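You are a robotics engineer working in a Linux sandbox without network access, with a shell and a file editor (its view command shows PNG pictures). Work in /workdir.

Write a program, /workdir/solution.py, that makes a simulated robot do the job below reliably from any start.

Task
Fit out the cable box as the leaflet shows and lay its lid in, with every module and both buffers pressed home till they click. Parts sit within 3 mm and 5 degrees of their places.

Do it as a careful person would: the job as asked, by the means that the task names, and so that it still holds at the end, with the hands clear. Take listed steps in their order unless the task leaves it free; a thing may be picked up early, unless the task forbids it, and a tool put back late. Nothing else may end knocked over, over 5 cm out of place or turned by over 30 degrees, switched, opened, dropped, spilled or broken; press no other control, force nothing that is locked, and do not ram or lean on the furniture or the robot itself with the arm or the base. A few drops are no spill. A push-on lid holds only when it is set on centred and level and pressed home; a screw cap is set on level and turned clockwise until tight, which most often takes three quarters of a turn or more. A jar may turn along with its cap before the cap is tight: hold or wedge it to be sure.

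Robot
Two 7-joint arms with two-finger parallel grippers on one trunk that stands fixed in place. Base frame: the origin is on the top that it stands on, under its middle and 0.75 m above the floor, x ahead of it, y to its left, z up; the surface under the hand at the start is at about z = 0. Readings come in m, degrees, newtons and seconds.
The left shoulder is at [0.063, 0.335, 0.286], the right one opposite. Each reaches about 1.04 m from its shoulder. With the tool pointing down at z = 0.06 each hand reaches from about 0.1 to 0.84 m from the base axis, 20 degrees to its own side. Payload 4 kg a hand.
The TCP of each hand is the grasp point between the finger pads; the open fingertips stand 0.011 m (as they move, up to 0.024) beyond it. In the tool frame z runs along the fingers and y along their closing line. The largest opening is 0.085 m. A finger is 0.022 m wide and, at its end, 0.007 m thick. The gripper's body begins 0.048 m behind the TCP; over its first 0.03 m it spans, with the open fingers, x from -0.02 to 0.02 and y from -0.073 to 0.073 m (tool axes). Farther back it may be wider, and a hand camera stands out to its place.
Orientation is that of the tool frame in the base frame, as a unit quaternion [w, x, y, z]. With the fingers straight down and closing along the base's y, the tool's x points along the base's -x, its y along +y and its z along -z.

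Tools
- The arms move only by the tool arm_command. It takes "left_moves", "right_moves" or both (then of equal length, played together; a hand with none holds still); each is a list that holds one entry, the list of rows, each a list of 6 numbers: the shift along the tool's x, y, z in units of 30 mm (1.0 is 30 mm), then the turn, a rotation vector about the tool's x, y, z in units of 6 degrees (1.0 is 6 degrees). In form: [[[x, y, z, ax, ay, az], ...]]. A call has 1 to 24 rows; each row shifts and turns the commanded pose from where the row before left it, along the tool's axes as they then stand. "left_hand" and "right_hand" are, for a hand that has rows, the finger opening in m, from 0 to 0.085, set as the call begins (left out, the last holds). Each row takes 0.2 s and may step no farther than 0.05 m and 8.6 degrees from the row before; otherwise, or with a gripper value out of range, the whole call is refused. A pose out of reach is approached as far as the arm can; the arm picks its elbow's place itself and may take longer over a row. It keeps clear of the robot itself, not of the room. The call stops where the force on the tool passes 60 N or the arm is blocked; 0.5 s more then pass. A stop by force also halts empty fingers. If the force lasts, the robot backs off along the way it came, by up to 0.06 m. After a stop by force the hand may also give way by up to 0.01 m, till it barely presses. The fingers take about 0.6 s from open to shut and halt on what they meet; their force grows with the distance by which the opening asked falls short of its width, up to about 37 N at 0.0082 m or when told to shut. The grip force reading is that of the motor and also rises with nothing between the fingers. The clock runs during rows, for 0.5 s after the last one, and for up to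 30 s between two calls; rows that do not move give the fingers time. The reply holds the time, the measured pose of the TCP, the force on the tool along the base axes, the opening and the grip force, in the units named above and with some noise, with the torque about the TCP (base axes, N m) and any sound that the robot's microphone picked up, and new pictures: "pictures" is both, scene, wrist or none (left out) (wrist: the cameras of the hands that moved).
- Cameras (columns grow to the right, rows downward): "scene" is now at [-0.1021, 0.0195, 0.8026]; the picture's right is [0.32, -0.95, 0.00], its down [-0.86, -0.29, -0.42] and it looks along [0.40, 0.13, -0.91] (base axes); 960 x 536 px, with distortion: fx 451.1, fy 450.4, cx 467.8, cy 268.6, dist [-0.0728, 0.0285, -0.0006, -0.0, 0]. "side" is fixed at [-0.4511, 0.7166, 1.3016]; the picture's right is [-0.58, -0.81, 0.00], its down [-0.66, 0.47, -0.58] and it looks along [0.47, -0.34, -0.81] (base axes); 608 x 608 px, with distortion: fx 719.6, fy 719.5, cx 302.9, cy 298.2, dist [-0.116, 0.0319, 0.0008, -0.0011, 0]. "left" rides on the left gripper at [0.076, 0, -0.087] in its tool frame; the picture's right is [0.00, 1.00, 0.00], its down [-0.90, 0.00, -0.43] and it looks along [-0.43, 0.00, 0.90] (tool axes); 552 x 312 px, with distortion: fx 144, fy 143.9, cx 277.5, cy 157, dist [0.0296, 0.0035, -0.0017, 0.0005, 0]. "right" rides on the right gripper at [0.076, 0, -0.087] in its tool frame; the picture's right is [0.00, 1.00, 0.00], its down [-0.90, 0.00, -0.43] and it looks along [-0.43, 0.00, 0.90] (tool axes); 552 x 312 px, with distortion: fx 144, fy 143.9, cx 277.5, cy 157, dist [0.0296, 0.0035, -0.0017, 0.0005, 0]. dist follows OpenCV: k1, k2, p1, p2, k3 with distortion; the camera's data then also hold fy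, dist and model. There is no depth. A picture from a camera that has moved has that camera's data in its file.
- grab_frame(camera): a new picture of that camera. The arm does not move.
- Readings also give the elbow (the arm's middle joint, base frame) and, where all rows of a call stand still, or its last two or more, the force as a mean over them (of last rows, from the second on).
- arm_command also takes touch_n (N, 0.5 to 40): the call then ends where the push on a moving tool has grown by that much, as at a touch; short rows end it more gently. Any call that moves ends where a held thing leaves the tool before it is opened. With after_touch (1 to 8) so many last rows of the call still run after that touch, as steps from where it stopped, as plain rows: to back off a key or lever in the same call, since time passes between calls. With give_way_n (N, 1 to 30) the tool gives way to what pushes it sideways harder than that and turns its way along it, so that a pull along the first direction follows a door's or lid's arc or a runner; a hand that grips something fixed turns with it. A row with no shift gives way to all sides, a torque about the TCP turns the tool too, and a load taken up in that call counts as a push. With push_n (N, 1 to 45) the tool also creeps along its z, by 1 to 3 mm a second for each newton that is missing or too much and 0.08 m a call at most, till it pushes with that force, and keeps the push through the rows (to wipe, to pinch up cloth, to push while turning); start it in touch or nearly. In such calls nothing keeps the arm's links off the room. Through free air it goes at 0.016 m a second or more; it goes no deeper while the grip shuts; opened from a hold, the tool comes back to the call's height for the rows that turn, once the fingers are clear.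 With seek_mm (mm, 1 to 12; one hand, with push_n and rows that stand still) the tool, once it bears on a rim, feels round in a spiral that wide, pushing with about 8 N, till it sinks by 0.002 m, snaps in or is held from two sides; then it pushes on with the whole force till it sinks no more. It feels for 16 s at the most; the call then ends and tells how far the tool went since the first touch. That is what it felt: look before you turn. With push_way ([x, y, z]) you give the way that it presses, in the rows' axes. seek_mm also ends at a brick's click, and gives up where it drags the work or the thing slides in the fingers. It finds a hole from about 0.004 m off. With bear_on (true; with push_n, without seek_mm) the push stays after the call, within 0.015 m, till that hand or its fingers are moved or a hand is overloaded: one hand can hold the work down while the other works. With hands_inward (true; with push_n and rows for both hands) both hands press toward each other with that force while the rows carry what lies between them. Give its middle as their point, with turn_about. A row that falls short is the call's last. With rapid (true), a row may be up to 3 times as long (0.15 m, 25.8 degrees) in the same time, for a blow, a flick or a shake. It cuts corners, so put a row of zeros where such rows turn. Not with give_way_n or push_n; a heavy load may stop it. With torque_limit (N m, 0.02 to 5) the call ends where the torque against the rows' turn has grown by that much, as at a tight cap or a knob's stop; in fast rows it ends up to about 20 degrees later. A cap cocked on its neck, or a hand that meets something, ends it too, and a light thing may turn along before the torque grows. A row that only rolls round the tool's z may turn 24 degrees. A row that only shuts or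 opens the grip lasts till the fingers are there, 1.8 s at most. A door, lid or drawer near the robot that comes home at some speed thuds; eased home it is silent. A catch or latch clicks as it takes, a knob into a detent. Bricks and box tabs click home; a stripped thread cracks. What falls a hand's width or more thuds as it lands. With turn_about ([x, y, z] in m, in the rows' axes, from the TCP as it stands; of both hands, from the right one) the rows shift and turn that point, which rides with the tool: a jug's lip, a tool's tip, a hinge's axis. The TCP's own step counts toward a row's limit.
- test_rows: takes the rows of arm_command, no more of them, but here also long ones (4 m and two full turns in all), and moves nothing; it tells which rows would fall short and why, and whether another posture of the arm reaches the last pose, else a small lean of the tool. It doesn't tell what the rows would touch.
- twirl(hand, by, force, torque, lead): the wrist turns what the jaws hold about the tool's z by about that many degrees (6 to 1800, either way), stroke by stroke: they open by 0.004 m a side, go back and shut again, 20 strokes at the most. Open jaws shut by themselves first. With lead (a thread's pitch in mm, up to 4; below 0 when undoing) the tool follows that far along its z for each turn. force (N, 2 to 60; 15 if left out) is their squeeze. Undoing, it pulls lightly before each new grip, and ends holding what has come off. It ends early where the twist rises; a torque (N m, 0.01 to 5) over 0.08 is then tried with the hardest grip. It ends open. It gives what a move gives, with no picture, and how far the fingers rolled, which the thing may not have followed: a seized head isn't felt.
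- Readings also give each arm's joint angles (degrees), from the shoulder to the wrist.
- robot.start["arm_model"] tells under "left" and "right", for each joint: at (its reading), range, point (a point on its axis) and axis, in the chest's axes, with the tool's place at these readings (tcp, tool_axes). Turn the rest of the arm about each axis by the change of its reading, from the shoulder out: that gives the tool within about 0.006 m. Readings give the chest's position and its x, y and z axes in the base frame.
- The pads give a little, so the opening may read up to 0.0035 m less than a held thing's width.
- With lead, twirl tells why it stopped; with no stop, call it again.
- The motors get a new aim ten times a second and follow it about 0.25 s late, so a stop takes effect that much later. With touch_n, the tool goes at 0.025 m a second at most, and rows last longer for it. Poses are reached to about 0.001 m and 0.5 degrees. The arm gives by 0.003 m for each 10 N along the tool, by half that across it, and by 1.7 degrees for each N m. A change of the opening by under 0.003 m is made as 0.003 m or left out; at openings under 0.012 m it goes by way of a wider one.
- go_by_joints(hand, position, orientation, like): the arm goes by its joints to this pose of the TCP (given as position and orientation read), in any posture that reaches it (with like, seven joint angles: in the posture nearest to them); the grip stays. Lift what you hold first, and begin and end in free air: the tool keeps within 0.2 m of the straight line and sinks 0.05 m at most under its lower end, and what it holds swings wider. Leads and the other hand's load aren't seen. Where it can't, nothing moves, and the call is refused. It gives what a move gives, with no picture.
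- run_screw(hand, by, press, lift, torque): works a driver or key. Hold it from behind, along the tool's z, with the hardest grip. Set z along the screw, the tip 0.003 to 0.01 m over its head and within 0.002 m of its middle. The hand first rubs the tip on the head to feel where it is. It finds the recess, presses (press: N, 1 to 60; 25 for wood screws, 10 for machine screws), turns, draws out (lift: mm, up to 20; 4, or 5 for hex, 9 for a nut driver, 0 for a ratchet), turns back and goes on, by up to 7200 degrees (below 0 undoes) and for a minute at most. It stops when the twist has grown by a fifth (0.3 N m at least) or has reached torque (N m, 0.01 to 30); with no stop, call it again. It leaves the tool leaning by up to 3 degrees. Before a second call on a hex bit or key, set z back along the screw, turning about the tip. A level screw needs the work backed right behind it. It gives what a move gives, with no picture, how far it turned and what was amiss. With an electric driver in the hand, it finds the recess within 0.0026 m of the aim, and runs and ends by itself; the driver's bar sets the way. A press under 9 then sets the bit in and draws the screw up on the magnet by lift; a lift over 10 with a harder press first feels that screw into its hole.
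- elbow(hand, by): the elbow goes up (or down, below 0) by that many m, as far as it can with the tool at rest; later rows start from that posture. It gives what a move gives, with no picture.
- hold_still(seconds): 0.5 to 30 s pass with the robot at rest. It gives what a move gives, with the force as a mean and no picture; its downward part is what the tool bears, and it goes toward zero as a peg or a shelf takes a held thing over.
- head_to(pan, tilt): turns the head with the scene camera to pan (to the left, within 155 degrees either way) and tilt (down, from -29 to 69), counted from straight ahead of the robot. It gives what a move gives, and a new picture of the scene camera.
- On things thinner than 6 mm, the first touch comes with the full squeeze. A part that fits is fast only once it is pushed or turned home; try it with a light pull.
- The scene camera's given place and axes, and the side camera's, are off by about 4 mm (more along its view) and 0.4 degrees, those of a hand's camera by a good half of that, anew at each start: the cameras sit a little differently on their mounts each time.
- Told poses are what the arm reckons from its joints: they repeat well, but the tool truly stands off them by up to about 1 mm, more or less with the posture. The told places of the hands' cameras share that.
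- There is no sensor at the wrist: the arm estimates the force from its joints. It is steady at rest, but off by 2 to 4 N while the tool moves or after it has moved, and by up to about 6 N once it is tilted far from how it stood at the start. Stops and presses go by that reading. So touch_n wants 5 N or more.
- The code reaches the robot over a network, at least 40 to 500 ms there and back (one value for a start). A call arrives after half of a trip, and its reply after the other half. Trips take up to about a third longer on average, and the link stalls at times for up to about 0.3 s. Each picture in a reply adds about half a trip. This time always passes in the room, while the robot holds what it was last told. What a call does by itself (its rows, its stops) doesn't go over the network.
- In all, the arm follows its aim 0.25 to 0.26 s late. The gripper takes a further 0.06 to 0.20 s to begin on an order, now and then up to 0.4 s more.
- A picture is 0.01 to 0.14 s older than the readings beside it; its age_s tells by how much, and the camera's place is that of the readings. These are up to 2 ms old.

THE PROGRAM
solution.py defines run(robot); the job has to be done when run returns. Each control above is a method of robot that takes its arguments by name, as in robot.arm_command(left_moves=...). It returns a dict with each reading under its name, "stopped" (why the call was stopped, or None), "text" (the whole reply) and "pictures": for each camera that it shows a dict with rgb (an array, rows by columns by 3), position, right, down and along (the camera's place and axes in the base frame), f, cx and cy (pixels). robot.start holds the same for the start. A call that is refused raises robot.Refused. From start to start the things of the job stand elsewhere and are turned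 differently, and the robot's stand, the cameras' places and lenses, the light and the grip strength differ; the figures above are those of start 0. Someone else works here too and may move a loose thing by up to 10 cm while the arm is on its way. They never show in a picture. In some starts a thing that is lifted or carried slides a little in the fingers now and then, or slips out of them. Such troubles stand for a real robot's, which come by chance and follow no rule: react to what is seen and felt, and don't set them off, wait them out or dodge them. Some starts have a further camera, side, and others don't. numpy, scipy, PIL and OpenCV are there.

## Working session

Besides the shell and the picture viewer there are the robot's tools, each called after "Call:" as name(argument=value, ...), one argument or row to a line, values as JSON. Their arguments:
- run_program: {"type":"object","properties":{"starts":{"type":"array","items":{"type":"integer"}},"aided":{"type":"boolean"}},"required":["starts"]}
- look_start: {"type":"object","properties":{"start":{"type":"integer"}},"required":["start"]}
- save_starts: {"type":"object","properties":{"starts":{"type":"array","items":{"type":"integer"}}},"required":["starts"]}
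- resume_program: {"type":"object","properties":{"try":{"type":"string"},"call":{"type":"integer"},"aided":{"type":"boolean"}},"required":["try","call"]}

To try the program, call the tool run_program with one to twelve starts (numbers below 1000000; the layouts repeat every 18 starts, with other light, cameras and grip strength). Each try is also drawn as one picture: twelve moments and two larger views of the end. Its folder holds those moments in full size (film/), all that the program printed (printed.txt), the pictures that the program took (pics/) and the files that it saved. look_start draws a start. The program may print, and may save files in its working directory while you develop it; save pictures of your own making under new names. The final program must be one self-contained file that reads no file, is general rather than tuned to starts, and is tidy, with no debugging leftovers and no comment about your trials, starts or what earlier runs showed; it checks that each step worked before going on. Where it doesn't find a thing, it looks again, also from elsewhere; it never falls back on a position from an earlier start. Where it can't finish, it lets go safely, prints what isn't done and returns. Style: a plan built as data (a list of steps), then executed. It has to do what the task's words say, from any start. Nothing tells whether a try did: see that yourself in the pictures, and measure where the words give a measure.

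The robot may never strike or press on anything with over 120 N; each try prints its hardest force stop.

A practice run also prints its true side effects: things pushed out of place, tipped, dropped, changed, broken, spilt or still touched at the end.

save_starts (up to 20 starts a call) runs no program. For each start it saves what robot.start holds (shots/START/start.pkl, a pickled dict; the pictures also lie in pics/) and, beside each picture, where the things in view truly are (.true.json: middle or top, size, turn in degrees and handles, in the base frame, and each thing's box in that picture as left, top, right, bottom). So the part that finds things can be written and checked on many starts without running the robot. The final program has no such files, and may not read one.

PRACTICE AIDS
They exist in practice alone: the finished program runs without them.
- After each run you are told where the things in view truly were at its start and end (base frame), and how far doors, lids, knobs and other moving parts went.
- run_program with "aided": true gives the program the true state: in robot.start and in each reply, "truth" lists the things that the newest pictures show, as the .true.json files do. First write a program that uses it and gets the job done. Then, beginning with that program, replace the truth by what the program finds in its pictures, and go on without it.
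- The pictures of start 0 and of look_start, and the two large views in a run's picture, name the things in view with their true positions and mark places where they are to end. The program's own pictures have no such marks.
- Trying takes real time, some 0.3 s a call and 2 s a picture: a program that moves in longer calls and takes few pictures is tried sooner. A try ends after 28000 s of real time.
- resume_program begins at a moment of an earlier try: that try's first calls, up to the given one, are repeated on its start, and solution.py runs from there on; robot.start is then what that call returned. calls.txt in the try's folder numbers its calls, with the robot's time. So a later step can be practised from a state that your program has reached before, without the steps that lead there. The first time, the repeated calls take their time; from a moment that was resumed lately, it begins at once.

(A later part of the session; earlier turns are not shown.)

View /workdir/runs/045_start126/film.png

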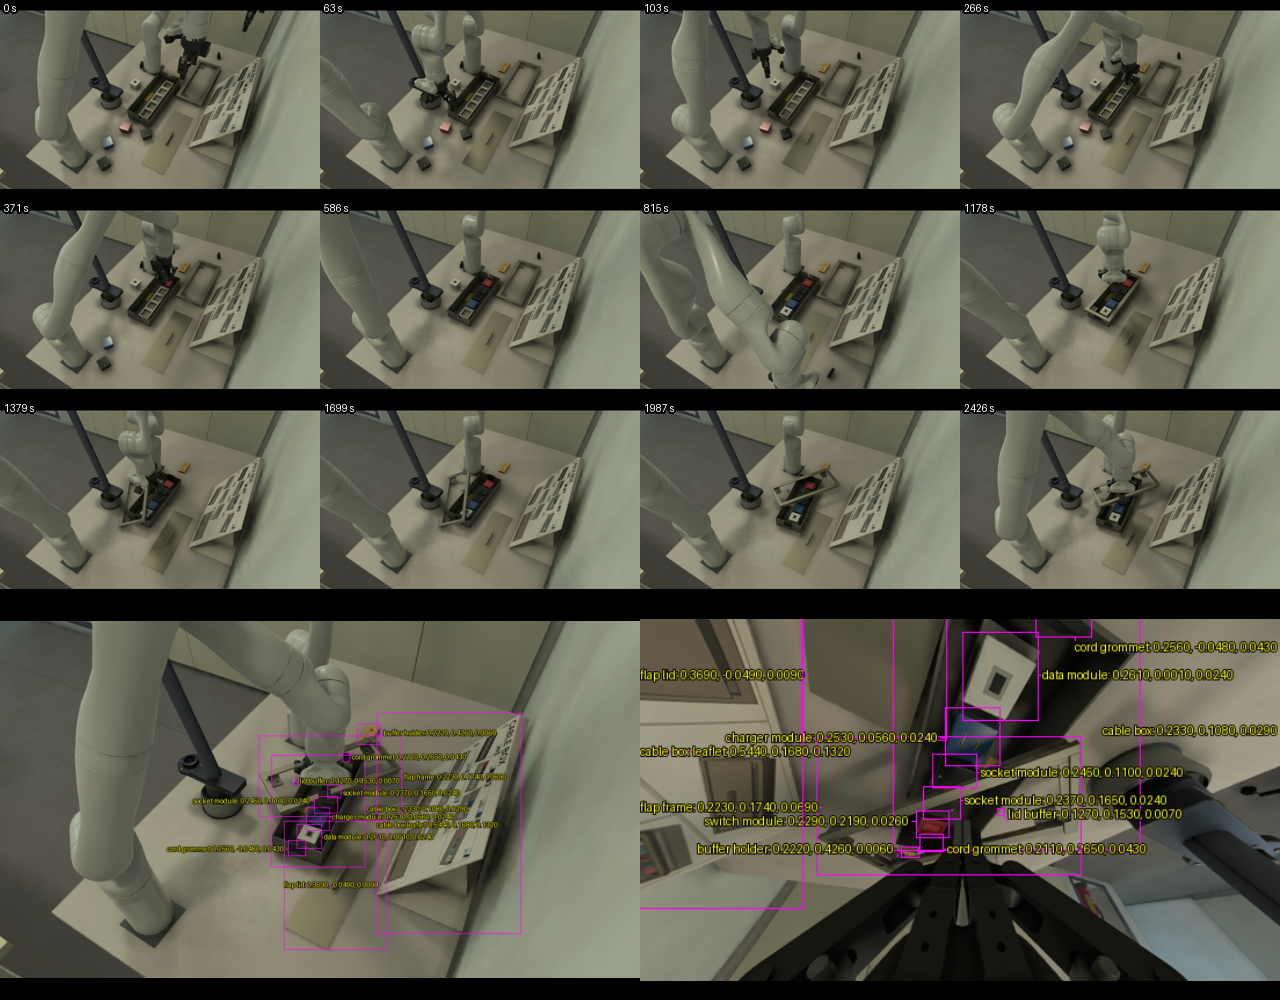

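```bash
cd /workdir && wc -l src/*.py
```

```text
   103 src/10_geometry.py
   107 src/20_solids.py
   241 src/25_shapes.py
   122 src/30_view.py
   133 src/35_fit.py
    62 src/40_chain.py
   110 src/45_planner.py
    50 src/50_leaflet.py
   105 src/52_bench.py
   237 src/55_arm.py
    84 src/60_survey.py
   295 src/62_search.py
   178 src/64_scout.py
   216 src/70_grasps.py
   348 src/75_work.py
    39 src/80_plan.py
  2430 total
```

```bash
cd /workdir && cat src/64_scout.py src/75_work.py src/80_plan.py
```

```text
# ---------------------------------------------------------------- keeping track of things

SURE, LIKELY = 0.46, 0.38
BORNE_OUT = 0.4


class Scout:
    """Finds the things and keeps their places up to date."""

    def __init__(self, body):
        self.body, self.bench, self.views = body, body.bench, []

    def take_stock(self):
        """Survey the table and find all but the buffers, which show well only once its height has been felt."""
        body, bench = self.body, self.bench
        self.find_table()
        self.views = body.overview()
        self.views += survey(body, self.views)
        for thing in bench.things:
            if thing.kind is BOX:
                guesses = Evidence(body, self.views, thing).large(BOX, play((10, 10, 10), (0, 0, 10)))
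                self.assume_box(max(guesses, key=self.assume_box))
            elif thing.kind is not BUFFER:
                self.find(thing, self.views)
            if not thing.kind.small:
                self.calibrate(3 * MM)

    def complete_stock(self, height):
        """Note the table's height, and search the survey for whatever is still missing."""
        self.bench.level(height)
        self.calibrate()
        for thing in self.bench.things:
            if not thing.found:
                self.find(thing, self.views)

    def find_table(self):
        """Find the leaflet, which tells where the wall and the table's edges are, and park the arms."""
        body, bench = self.body, self.bench
        views = body.views(body.reading)
        bench.leaflet = find_leaflet(views)
        for arm, angle in itertools.product(body.arms, (90, -90, -90, 90)):
            if bench.leaflet is None:
                arm.glide(arm.tool @ turn(z=angle))
                views.append(arm.look())
                bench.leaflet = find_leaflet(views)
        if bench.leaflet is None:
            raise Trouble("the leaflet is not to be seen")
        for arm in sorted(body.arms, key=lambda arm: abs(arm.tool[1, 3])):
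            arm.park()

    def assume_box(self, guess):
        """Fit the cameras afresh to the box in a pose, and give how well they then bear that pose out."""
        self.bench.mounts.clear()
        self.note(self.bench.the(BOX), guess)
        return self.align(3 * MM)

    def align(self, lift):
        """Fit the cameras' mounts and all things together, and give how well the views bear them out."""
        bench, things = self.bench, self.bench.known()
        guesses = [Guess(thing.shape, thing.place, LEVEL, self.body.blinds([thing])) for thing in things]
        for view in self.views:
            if view.camera not in HANDS:
                bench.mounts[view.camera] = bench.mounts[view.camera] @ aimed(view, guesses)
        for thing, guess in zip(things, adjust(guesses, self.views, WIDE, bench.mounts, lift)):
            thing.place = guess.place
        return np.mean([guess.support for guess in guesses])

    def calibrate(self, lift=0.0):
        """Bring the cameras, the things and the leaflet into line; with lift also the table's height."""
        bench = self.bench
        self.align(lift)
        bench.height = bench.the(BOX).place[2, 3]
        board = raised(bench.leaflet, bench.height - bench.leaflet[2, 3]) @ LEAFLET_BOARD
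        sheet = fit(LEAFLET_SHEET, board, self.views, LEVEL, bench.solids(), (8, 8) + WIDE)
        if sheet.support > BORNE_OUT:
            bench.leaflet = sheet.place @ inverse(LEAFLET_BOARD)

    def find(self, thing, views, last=None):
        """Search views for a thing on the table, or on whatever is under its last place. Tells whether it is found."""
        bench, kind = self.bench, thing.kind
        evidence, guesses = Evidence(self.body, views, thing), []
        if not kind.small:
            guesses.append(evidence.large(kind, LEVEL, thing.place[2, 3] - bench.height if thing.fitted else 0.0)[0])
            if self.note(thing, guesses[0], guesses[0].support > (0.35 if last is None else 0.7)):
                return True
        for spot in evidence.spots(kind)[:24] if kind.small else ():
            guesses += evidence.resting(kind, spot)
            if kind is not BUFFER and guesses and guesses[-1].score > SURE + 0.04:
                return self.note(thing, guesses[-1])
        if last is not None and not thing.fitted:
            guesses += evidence.fallen(kind, last)
        guesses.sort(key=lambda guess: -guess.score)
        return any(self.examine(thing, rough.place, SURE) for rough in guesses[:4])

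    def locate(self, thing, doubted=False):
        """Look closely at a thing. Where it is not, search for it, nearby at first and then all over the table.
        If its place on the table is doubted, search all over at once."""
        body, bench, last = self.body, self.bench, thing.place
        doubted = doubted and not bench.aloft(thing.shape, last)
        if thing.found and not doubted and self.examine(thing, last, LIKELY):
            return
        below = np.append(thing.middle[:2], bench.height + 0.05)
        for around in (None if doubted else below, None, None):
            bench.lose(thing)
            views = close_views(body, below, 0.06, body.blinds(), 3) + survey(body, around=around) + body.overview()
            self.watch_box(views)
            if self.find(thing, views, last) and self.examine(thing, thing.place, LIKELY):
                return
        raise Trouble(f"the {thing.kind.name} is not to be found")

    def examine(self, thing, place, enough):
        """Look closely at a place where a thing may be. Tells whether it is there or just beside."""
        bench, kind, shape, middle = self.bench, thing.kind, thing.shape, carry(place, thing.shape.middle)
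        views = close_views(self.body, middle, shape.radius, self.body.blinds(bench.company(thing)))
        aloft = bench.aloft(shape, place) and not thing.fitted
        if aloft:
            self.watch_box(views)
        evidence = Evidence(self.body, views, thing)
        if not evidence.views:
            return False
        guesses = [evidence.hunt(kind, [place] * 24, freedom, evidence.views, 3 * MM)
                   for freedom in ((LEVEL, FREE) if aloft else (LEVEL,))]
        if aloft and (guesses[0].score < LIKELY or not thing.found):
            guesses += evidence.tumbled(kind, place, 6 * MM, evidence.views, 5)
        elif not aloft and kind.small and (guesses[0].score < SURE + 0.1 or kind is BUFFER):
            guesses += evidence.resting(kind, middle)
            if kind is not BUFFER and best(guesses).score < SURE + 0.04:
                guesses.append(evidence.hunt(kind, [best(guesses).place] * 24, FREE, evidence.views, 3 * MM))
        guess = max(guesses, key=lambda guess: guess.score - 0.05 * (guess.play is FREE))
        if kind.twin is not None:
            guess.place = max(guess.place, guess.place @ kind.twin, key=lambda place: evidence.marked(kind, place))
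        return self.note(thing, guess, guess.score > enough)

    def watch_box(self, views):
        """Make sure by these views that the box has not moved, unless the loose frame or lid may be hiding it."""
        bench, held = self.bench, [arm.held for arm in self.body.arms]
        covers = [thing for thing in (bench.the(FRAME), bench.the(LID)) if not thing.fitted and thing not in held]
        bare = all(thing.found and not bench.aloft(thing.shape, thing.place) for thing in covers)
        if bare and bench.host.found and not self.refit(bench.host, views):
            bench.lose(bench.host)
            raise Trouble("the box is not where it was")

    def refit(self, thing, views):
        """Note a level thing's place as these views show it. Gives False where they show that it is not there.
        For a small part that has not been moved they count only as much as the views before them."""
        evidence = Evidence(self.body, views, thing)
        if evidence.faint(thing.kind, thing.place):
            views = evidence.nearest(thing.middle, 2)
            if not views:
                return True
            guess = evidence.hunt(BUFFER, [thing.place] * 24, LEVEL, views, 1.5 * MM)
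        else:
            guess = max((fit(thing.shape, thing.place, views, freedom, self.body.blinds([thing]), reaches)
                         for freedom, reaches in ((STEADY, FINE), (LEVEL, WIDE))),
                        key=lambda guess: guess.support + 0.03 * (guess.play is STEADY))
            if guess.shown < 15:
                return True
        if thing.kind.small and apart(guess.place, thing.place) < 4.5 * MM:
            guess.place = partway(thing.place, guess.place, 0.5)
        return self.note(thing, guess, guess.score > LIKELY or guess.support > BORNE_OUT)

    def study_hold(self, arm, views, swivel):
        """Note how the held thing sits in the fingers, which may have let it slide down and swivel by so much."""
        shape, blinds = arm.held.shape, self.body.blinds(self.bench.company(arm.held))
        hold, lean = inverse(arm.grasp.tool), 0.15 if arm.held.kind.small else 2
        gripped = play((2 if arm.held.kind is LID else 0.3, 0.7, 0.2), (lean, lean, 0.5), arm.tool)
        firm = fit(shape, arm.tool @ hold, views, gripped, blinds, WIDE[3:])
        sliding = play((0.2, 0.2, 4), (0, 0, 0)) + play((0, 0, 0), (lean, lean + swivel, 0.5), arm.tool)
        slid = max((fit(shape, raised(arm.tool @ turn(y=angle) @ hold, -drop * MM), views, sliding, blinds, WIDE[3:])
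                    for drop in (3, 6, 9, 12) for angle in {-swivel, 0, swivel}), key=lambda guess: guess.support)
        guess = slid if slid.support > firm.support + 0.08 else firm
        if self.note(arm.held, guess, guess.support > 0.3):
            arm.hold = inverse(arm.tool) @ guess.place

    def note(self, thing, guess, good=True):
        if good:
            self.bench.move(thing, guess.place)
        return good
# ---------------------------------------------------------------- handling the parts

ATTEMPTS = 16


@dataclass(eq=False)
class Step:
    """Fit a part to its seat in the box. It meets the box `entry` over the seat and has found its opening once it is
    below `catch`. Where there is a flat `ledge` so far behind the opening, the part's height is first felt on it.
    A part that is to lie `flush` is afterwards felt against the frame."""
    words: str
    kind: Kind
    seat: np.ndarray
    entry: float
    catch: float
    clicks: bool = False
    ledge: float = 0.0
    flush: bool = False


class Fitter:
    """Carries out steps, and checks each before it goes on."""

    def __init__(self, body):
        self.body, self.bench, self.scout = body, body.bench, Scout(body)
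        self.box, self.approved, self.nudging = self.bench.the(BOX), pose(), False

    def prepare(self):
        self.scout.take_stock()
        self.scout.complete_stock(self.table_height())

    def table_height(self):
        """Feel the table's height at a free spot."""
        for spot in free_spots(self.body, Thing(BUFFER))[:5]:
            with suppress(Trouble), self.fingertips_over(Thing(BUFFER, pose(spot))) as arm:
                return self.feel_table(arm)
        raise Trouble("the table's height could not be felt")

    def seat(self, step):
        return self.box.place @ step.seat

    def make_room(self, steps):
        """Shift the open box a little if the hands cannot get at all these steps' seats where it stands."""
        origin = self.box.place
        if self.bench.host is not self.box or apart(origin, self.approved) < 2.5 * MM:
            return
        for _ in range(3):
            take, place = box_shift(self.body, steps, origin)
            if take:
                with trying("shift the box"):
                    self.drag_box(take, place)
                self.scout.locate(self.box)
            if not take or apart(self.box.place, place) < 3 * MM:
                break
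        self.approved = self.box.place

    def drag_box(self, way, place):
        with self.coming_by(way) as arm:
            self.grip(arm, way, self.box)
            try:
                arm.glide(raised(arm.tool, 3 * MM))
                for _ in range(2):
                    goal = way.poses(place)[-1]
                    arm.glide(raised(goal, arm.tool[2, 3] - goal[2, 3]), 3 * MM, touch_n=40)
                arm.glide(raised(arm.tool, -3 * MM))
            finally:
                arm.release(way.opening)
                self.bench.move(self.box, pose((*self.box.place[:2, 3], place[2, 3]), place[:3, :3]))

    def regroup(self):
        """After trouble, find the box again if it is lost and lay down what a hand still holds."""
        if not self.box.found:
            self.scout.locate(self.bench.host)
        for arm in self.body.arms:
            if arm.held:
                self.let_go(arm)

    def carry_out(self, step):
        """Look at the part and do what it needs next, till it has clicked or, if it has no catch, till sight and touch
        show it in its seat. A black part hardly shows in the dark box, so there it is followed by touch alone."""
        part = self.bench.loose(step.kind, self.seat(step))
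        clicks, presses, felt, seated, progress = self.body.clicks, 0, np.inf, False, -1
        black = step.kind.colour == "black"
        for attempt in range(ATTEMPTS):
            with trying(step.words):
                self.regroup()
                if not (black and -3 * MM < felt < step.catch):
                    self.scout.locate(part, doubted=(attempt - progress) % 4 == 0)
                aside, high, askew = misfit(part, self.seat(step))
                down = not step.clicks and felt < (1.1 if step.flush else 2.3) * MM and presses >= (step.flush or black)
                entered = aside < (3 + 2 * step.flush) * MM and abs(high) < step.catch + 2 * MM and askew < 20
                if down and aside < 5 * MM and abs(high) < 4 * MM and askew < 8:
                    seated = True
                elif entered and presses < (4 if step.clicks else 2):
                    presses += 1
                    felt = self.press_on(part, step)
                else:
                    presses, felt = 0, np.inf
                    felt = self.bring(part, step)
                progress = attempt
            if seated or (step.clicks and self.body.clicks > clicks):
                part.place, part.found, part.fitted = self.seat(step), self.box.found, True
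                return
        raise Trouble(f"the {part.kind.name} is not in its seat")

    def press_on(self, part, step):
        """Press a part into its seat with the fingertips. Gives how high over it the part is then felt."""
        host = self.bench.host
        datum = self.press_top(host, host.place) if step.flush else 0
        felt = self.press_top(part, self.seat(step), hard=step.clicks) - datum
        part.place = raised(self.seat(step), max(felt, 0))
        return felt

    def press_top(self, thing, place, hard=False):
        """Press on a thing's top. Gives how much higher that is than with the thing in a place."""
        with self.fingertips_over(thing, hard) as arm:
            if arm.feel(raised(arm.tool, -25 * MM)):
                if hard:
                    arm.bear_down()
                arm.press(GENTLE)
            return hand_solids(arm.opening).bottoms(arm.tool) - carry(place, thing.shape.corners)[:, 2].max()

    def bring(self, part, step):
        """Take a part to its seat or, where no one grasp leads there, to a stopover on the table. Nudge it first
        where there is no grasp, or where it lies on something and the best grasp has failed before.
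        Gives how high over its seat it was felt to stop."""
        seat = self.seat(step)
        take, give, place = next_move(self.body, part, seat, step.entry)
        perched = part.kind.small and self.bench.aloft(part.shape, part.place)
        self.nudging = not take or (perched and take.arm.misgivings(take.stroke[-1]) > 0 and not self.nudging)
        if self.nudging:
            self.nudge(part)
            return np.inf
        with self.coming_by(take) as arm:
            self.grip(arm, take, part)
            self.lift(arm, take)
        if place is seat:
            return self.insert(give, step)
        self.lay_down(give, place)
        return np.inf

    def nudge(self, part):
        """Shove or drag a part with the fingertips out of a corner where no hand can take it."""
        way, place = way_out(self.body, part)
        dragging = hand_solids(0).bottoms(way.stroke[-1]) > part.middle[2]
        with self.coming_by(way) as arm:
            if arm.feel(way.stroke[2], 5 * MM) or arm.feel(raised(way.stroke[-1], -15 * MM * dragging)) != dragging:
                raise Trouble(f"the fingers did not come down by the {part.kind.name} as they should")
            if dragging:
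                arm.glide(raised(arm.tool, -1.2 * MM))
            stretch = (place - part.place)[:3, 3]
            arm.glide(pose(stretch + unit(stretch) * 8 * MM) @ arm.tool, 2.2 * MM, touch_n=GENTLE)
            arm.feel(raised(arm.tool, 5 * MM) if dragging else raised(way.stroke[-1], 2 * MM), 5 * MM)
            part.place = place

    @contextmanager
    def coming_by(self, way):
        """Bring the arm to an approach's hover, and draw it back from wherever the work has ended."""
        arm = way.arm
        try:
            if not arm.held:
                arm.ready_fingers(way.opening)
            arm.travel(way.posture)
            if not arm.reaches(way.stroke[2::2]):
                arm.failures += [way.stroke[-1]] * 3
                raise Trouble(f"the {arm.name} arm would fall short")
            try:
                yield arm
            finally:
                hover, _, mouth, _, _ = way.stroke
                if arm.tool[2, 3] < mouth[2, 3]:
                    arm.glide(raised(arm.tool, mouth[2, 3] - arm.tool[2, 3]), 6 * MM)
                arm.glide(hover)
        except Trouble:
            arm.failures.append(way.stroke[-1])
            raise

    @contextmanager
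    def fingertips_over(self, part, hard=False):
        """Bring the fingertips over a part. A hard press wants the elbow near, and is made in a new way each time."""
        def cost(way):
            elbow = way.arm.chain.forward(way.posture[None])[1][0, 3]
            lever = np.linalg.norm((elbow - part.middle)[:2])
            return way.cost + 0.3 * way.arm.parked + hard * 15 * max(lever - ELBOW_LEVER, 0)

        ways = approaches(self.body.arms, part, part.place, part.shape.presses, laden=False).values()
        if not ways:
            raise Trouble(f"no hand can press on the {part.kind.name}")
        way = min(ways, key=cost)
        way.arm.failures += [way.stroke[-1] @ turn(z=flip) for flip in (0, 180) if hard]
        with self.coming_by(way) as arm:
            arm.feel(way.stroke[-1], 5 * MM)
            yield arm

    def feel_table(self, arm):
        """Lower the fingertips onto the table and give its height."""
        hand = hand_solids(arm.opening)
        met = arm.feel(raised(arm.tool, self.bench.height - 12 * MM - hand.bottoms(arm.tool)))
        height = hand.bottoms(arm.tool)
        if not met or height > self.bench.height + 10 * MM:
            raise Trouble("the fingers did not come down on the table")
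        return height

    def grip(self, arm, way, part):
        """From the hover, look at the part once more, come down round it and close the fingers."""
        name, grasp = part.kind.name, way.grasp
        if not self.scout.refit(part, [arm.look()]):
            raise Trouble(f"the {name} is not where it was")
        hover, mouth, tool = way.poses(part.place)
        arm.glide(hover)
        blocked = arm.feel(mouth, 5 * MM)
        if not blocked and hand_solids(grasp.width).bottoms(tool) < self.bench.height + 2.5 * MM:
            rise = self.feel_table(arm) - self.bench.height
            tool = raised(tool, rise)
            blocked = abs(rise) > 3 * MM or (not grasp.light and arm.glide(tool))
        elif not blocked:
            blocked = arm.feel(tool, 3 * MM)
        if blocked:
            raise Trouble(f"the fingers met something on their way round the {name}")
        arm.spread(grasp.width - grasp.squeeze)
        if abs(arm.opening - grasp.width) > min(4.5 * MM, grasp.squeeze / 2):
            arm.spread(way.opening)
            raise Trouble(f"the fingers did not close on the {name} as they should")
        arm.grasp = replace(grasp, tool=grasp.tool @ pose(within(tool, arm.tool[:3, 3]) * (1, 0, 1)))
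        arm.held, arm.hold = part, inverse(arm.grasp.tool)

    def lift(self, arm, way):
        """Lift a small part clear, unless it drags something heavy along."""
        start, part = arm.tool, arm.held
        hover, mouth, _ = way.poses(part.place)
        goals = (mouth, partway(mouth, hover, 0.2)) if part.kind.small else ()
        if any(arm.glide(goal, 5 * MM, touch_n=GENTLE) for goal in goals):
            arm.feel(start, 5 * MM)
            arm.release(way.opening)
            raise Trouble(f"the {part.kind.name} is caught on something")

    def lay_down(self, way, place):
        """Set the held part on the table; a grommet without pressing, since it would bend."""
        with self.coming_by(way) as arm:
            mouth, tool = way.poses(place)[1], place @ way.like @ inverse(arm.hold)
            if arm.feel(mouth, 5 * MM) and arm.tool[2, 3] > mouth[2, 3] + 20 * MM:
                raise Trouble(f"something is in the way of the {arm.held.kind.name}")
            arm.feel(raised(tool, 0.3 * MM if arm.held.kind is GROMMET else -6 * MM))
            self.bench.move(arm.held, raised(place, self.bench.height - arm.held.shape.solids.bottoms(place)))
            arm.release(way.opening)

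    def ease_down(self, way, place):
        """Lower the frame, which may hang from its rail, along an arc; if it comes to stand, tip it over flat."""
        with self.coming_by(way) as arm:
            for stop in way.stroke[1:]:
                if arm.feel(stop, 4 * MM):
                    break
            self.bench.move(arm.held, place)
            arm.release(way.opening)
            arm.glide(raised(way.stroke[-1], arm.tool[2, 3] - way.stroke[-1, 2, 3]), 4 * MM, touch_n=GENTLE)

    def insert(self, way, step):
        with self.coming_by(way) as arm:
            if not any(self.enter(arm, way, step, swivel) for swivel in (0, 5, 2)):
                raise Trouble(f"the {step.kind.name} does not go in")
            part = arm.held
            arm.release(way.opening)
        _, felt, _ = misfit(part, self.seat(step))
        if part.kind.small:
            self.scout.refit(self.bench.host, [arm.look()])
        part.place = self.seat(step)
        return felt

    def enter(self, arm, way, step, swivel):
        """Line the held part up over its seat by sight and let it down by feel. Tells whether it went in."""
        def goal(over, behind=0.0):
            return self.seat(step) @ shift(0, behind, over) @ way.like @ inverse(arm.hold)

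        def height():
            return arm.tool[2, 3] - goal(0)[2, 3]

        for _ in range(2):
            views = [arm.look()] + ([] if step.kind.small else self.body.overview())
            self.scout.study_hold(arm, views, swivel)
            self.scout.watch_box(views)
            arm.feel(goal(step.entry + MOUTH), 5 * MM)
        if step.ledge:
            arm.feel(goal(step.entry + MOUTH, step.ledge), 3 * MM)
            if arm.feel(goal(0, step.ledge)):
                arm.hold = inverse(arm.tool) @ raised(arm.held.place, step.entry - height())
            arm.glide(raised(arm.tool, 3 * MM))
            arm.feel(goal(step.entry + 3 * MM), 3 * MM)
        arm.feel(goal(step.entry + 2 * MM))
        clicks = self.body.clicks
        for leeway in (0, 2.5 * MM, 2.5 * MM):
            if leeway:
                arm.seek()
            arm.feel(raised(arm.tool, -height() - 6 * MM))
            if step.clicks and height() < min(step.catch + leeway, step.entry - MM):
                self.press_home(arm, clicks)
            if self.body.clicks > clicks or height() < (0.7 if leeway or step.clicks else 0.4) * step.catch:
                return True
        arm.glide(goal(step.entry + 2 * MOUTH))
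        return False

    def press_home(self, arm, clicks):
        """Press harder and harder till more than so many clicks have been heard."""
        for force in FIRM:
            arm.press(force)
            if self.body.clicks > clicks:
                break

    def let_go(self, arm):
        """Lay down at a free spot what a hand holds."""
        part = arm.held
        hanging = part.kind is FRAME and arm.grasp.askew
        if hanging:
            arm.feel(raised(arm.tool, max(self.bench.height + 0.23 - arm.tool[2, 3], 0)), 5 * MM)
        for spot in free_spots(self.body, part):
            ways = [(arching(way, place) if hanging else way, place) for place in stopovers(self.body, part, spot)
                    for way in approaches([arm], part, place, [arm.grasp]).values()]
            if any(np.isfinite(way.cost) for way, _ in ways):
                put_down = self.ease_down if hanging else self.lay_down
                return put_down(*min(ways, key=lambda entry: entry[0].cost))
        raise Trouble(f"there is no place to lay the {part.kind.name} down")

    def withdraw(self):
        """Lay down what is still held, if need be on whatever is under it, and take the hands clear."""
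        for arm in sorted(self.body.arms, key=lambda arm: not arm.held):
            with suppress(Trouble):
                if arm.held:
                    self.let_go(arm)
            with suppress(Trouble):
                if arm.held and arm.feel(raised(arm.tool, self.bench.height - arm.tool[2, 3]), 5 * MM):
                    arm.release(arm.opening + 8 * MM)
                    arm.glide(raised(arm.tool, LEAD))
                if not arm.held and self.bench.leaflet is not None:
                    arm.park()


@contextmanager
def trying(words):
    try:
        yield
    except Trouble as trouble:
        print(f"While trying to {words}: {trouble}.")


def misfit(part, seat):
    """How far a part's middle lies beside and over its place in a seat, and by how much the part is turned."""
    x, y, z = within(seat, part.middle) - part.shape.middle
    turns = min((twist(seat @ like, part.place) for like in part.shape.likes), key=np.linalg.norm)
    return np.hypot(x, y), z, np.linalg.norm(turns[:2] if part.kind is BUFFER else turns)
# ---------------------------------------------------------------- the plan, as the leaflet has it

THINGS = (BOX, FRAME, LID, SWITCH, CHARGER, HOLDER, SOCKET, SOCKET, GROMMET, GROMMET, DATA, BUFFER, BUFFER)

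MODULE_FIT = dict(entry=16 * MM, catch=13 * MM, clicks=True)
GROMMET_FIT = dict(entry=30 * MM, catch=9 * MM)
FRAME_FIT = dict(entry=15 * MM, catch=6 * MM)
BUFFER_FIT = dict(entry=5.7 * MM, catch=3.5 * MM, clicks=True, ledge=5.5 * MM)
LID_FIT = dict(entry=4 * MM, catch=3.2 * MM, flush=True)

PLAN = [
    Step("click the switch into bay 1", SWITCH, shift(-0.110, 0.012, 0.008), **MODULE_FIT),
    Step("click a socket into bay 2", SOCKET, shift(-0.055, 0.012, 0.008), **MODULE_FIT),
    Step("click a socket into bay 3", SOCKET, shift(0.0, 0.012, 0.008), **MODULE_FIT),
    Step("click the charger into bay 4", CHARGER, shift(0.055, 0.012, 0.008), **MODULE_FIT),
    Step("click the data module into bay 5", DATA, shift(0.110, 0.012, 0.008), **MODULE_FIT),
    Step("slide a grommet into the left notch", GROMMET, shift(-0.1585, 0.0, 0.028), **GROMMET_FIT),
    Step("slide a grommet into the right notch", GROMMET, shift(0.1585, 0.0, 0.028), **GROMMET_FIT),
    Step("set the frame on the box", FRAME, shift(0.0, 0.0, 0.043), **FRAME_FIT),
    Step("click a buffer into the left hole", BUFFER, shift(-0.130, -0.035, 0.043), **BUFFER_FIT),
    Step("click a buffer into the right hole", BUFFER, shift(0.130, -0.035, 0.043), **BUFFER_FIT),
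    Step("lay the lid into the frame", LID, shift(0.0, 0.010, 0.061), **LID_FIT),
]


def run(robot):
    fitter = Fitter(Body(robot, Bench(THINGS)))
    steps = list(PLAN)
    try:
        fitter.prepare()
        while steps:
            fitter.make_room(steps)
            fitter.carry_out(steps[0])
            print(f"Done: {steps.pop(0).words}.")
    except Exception as reason:  # Whatever has gone wrong, the hands are still to let go safely.
        print(f"Stopped: {reason}.")
        for step in steps:
            print(f"Not done: {step.words}.")
    fitter.withdraw()
```

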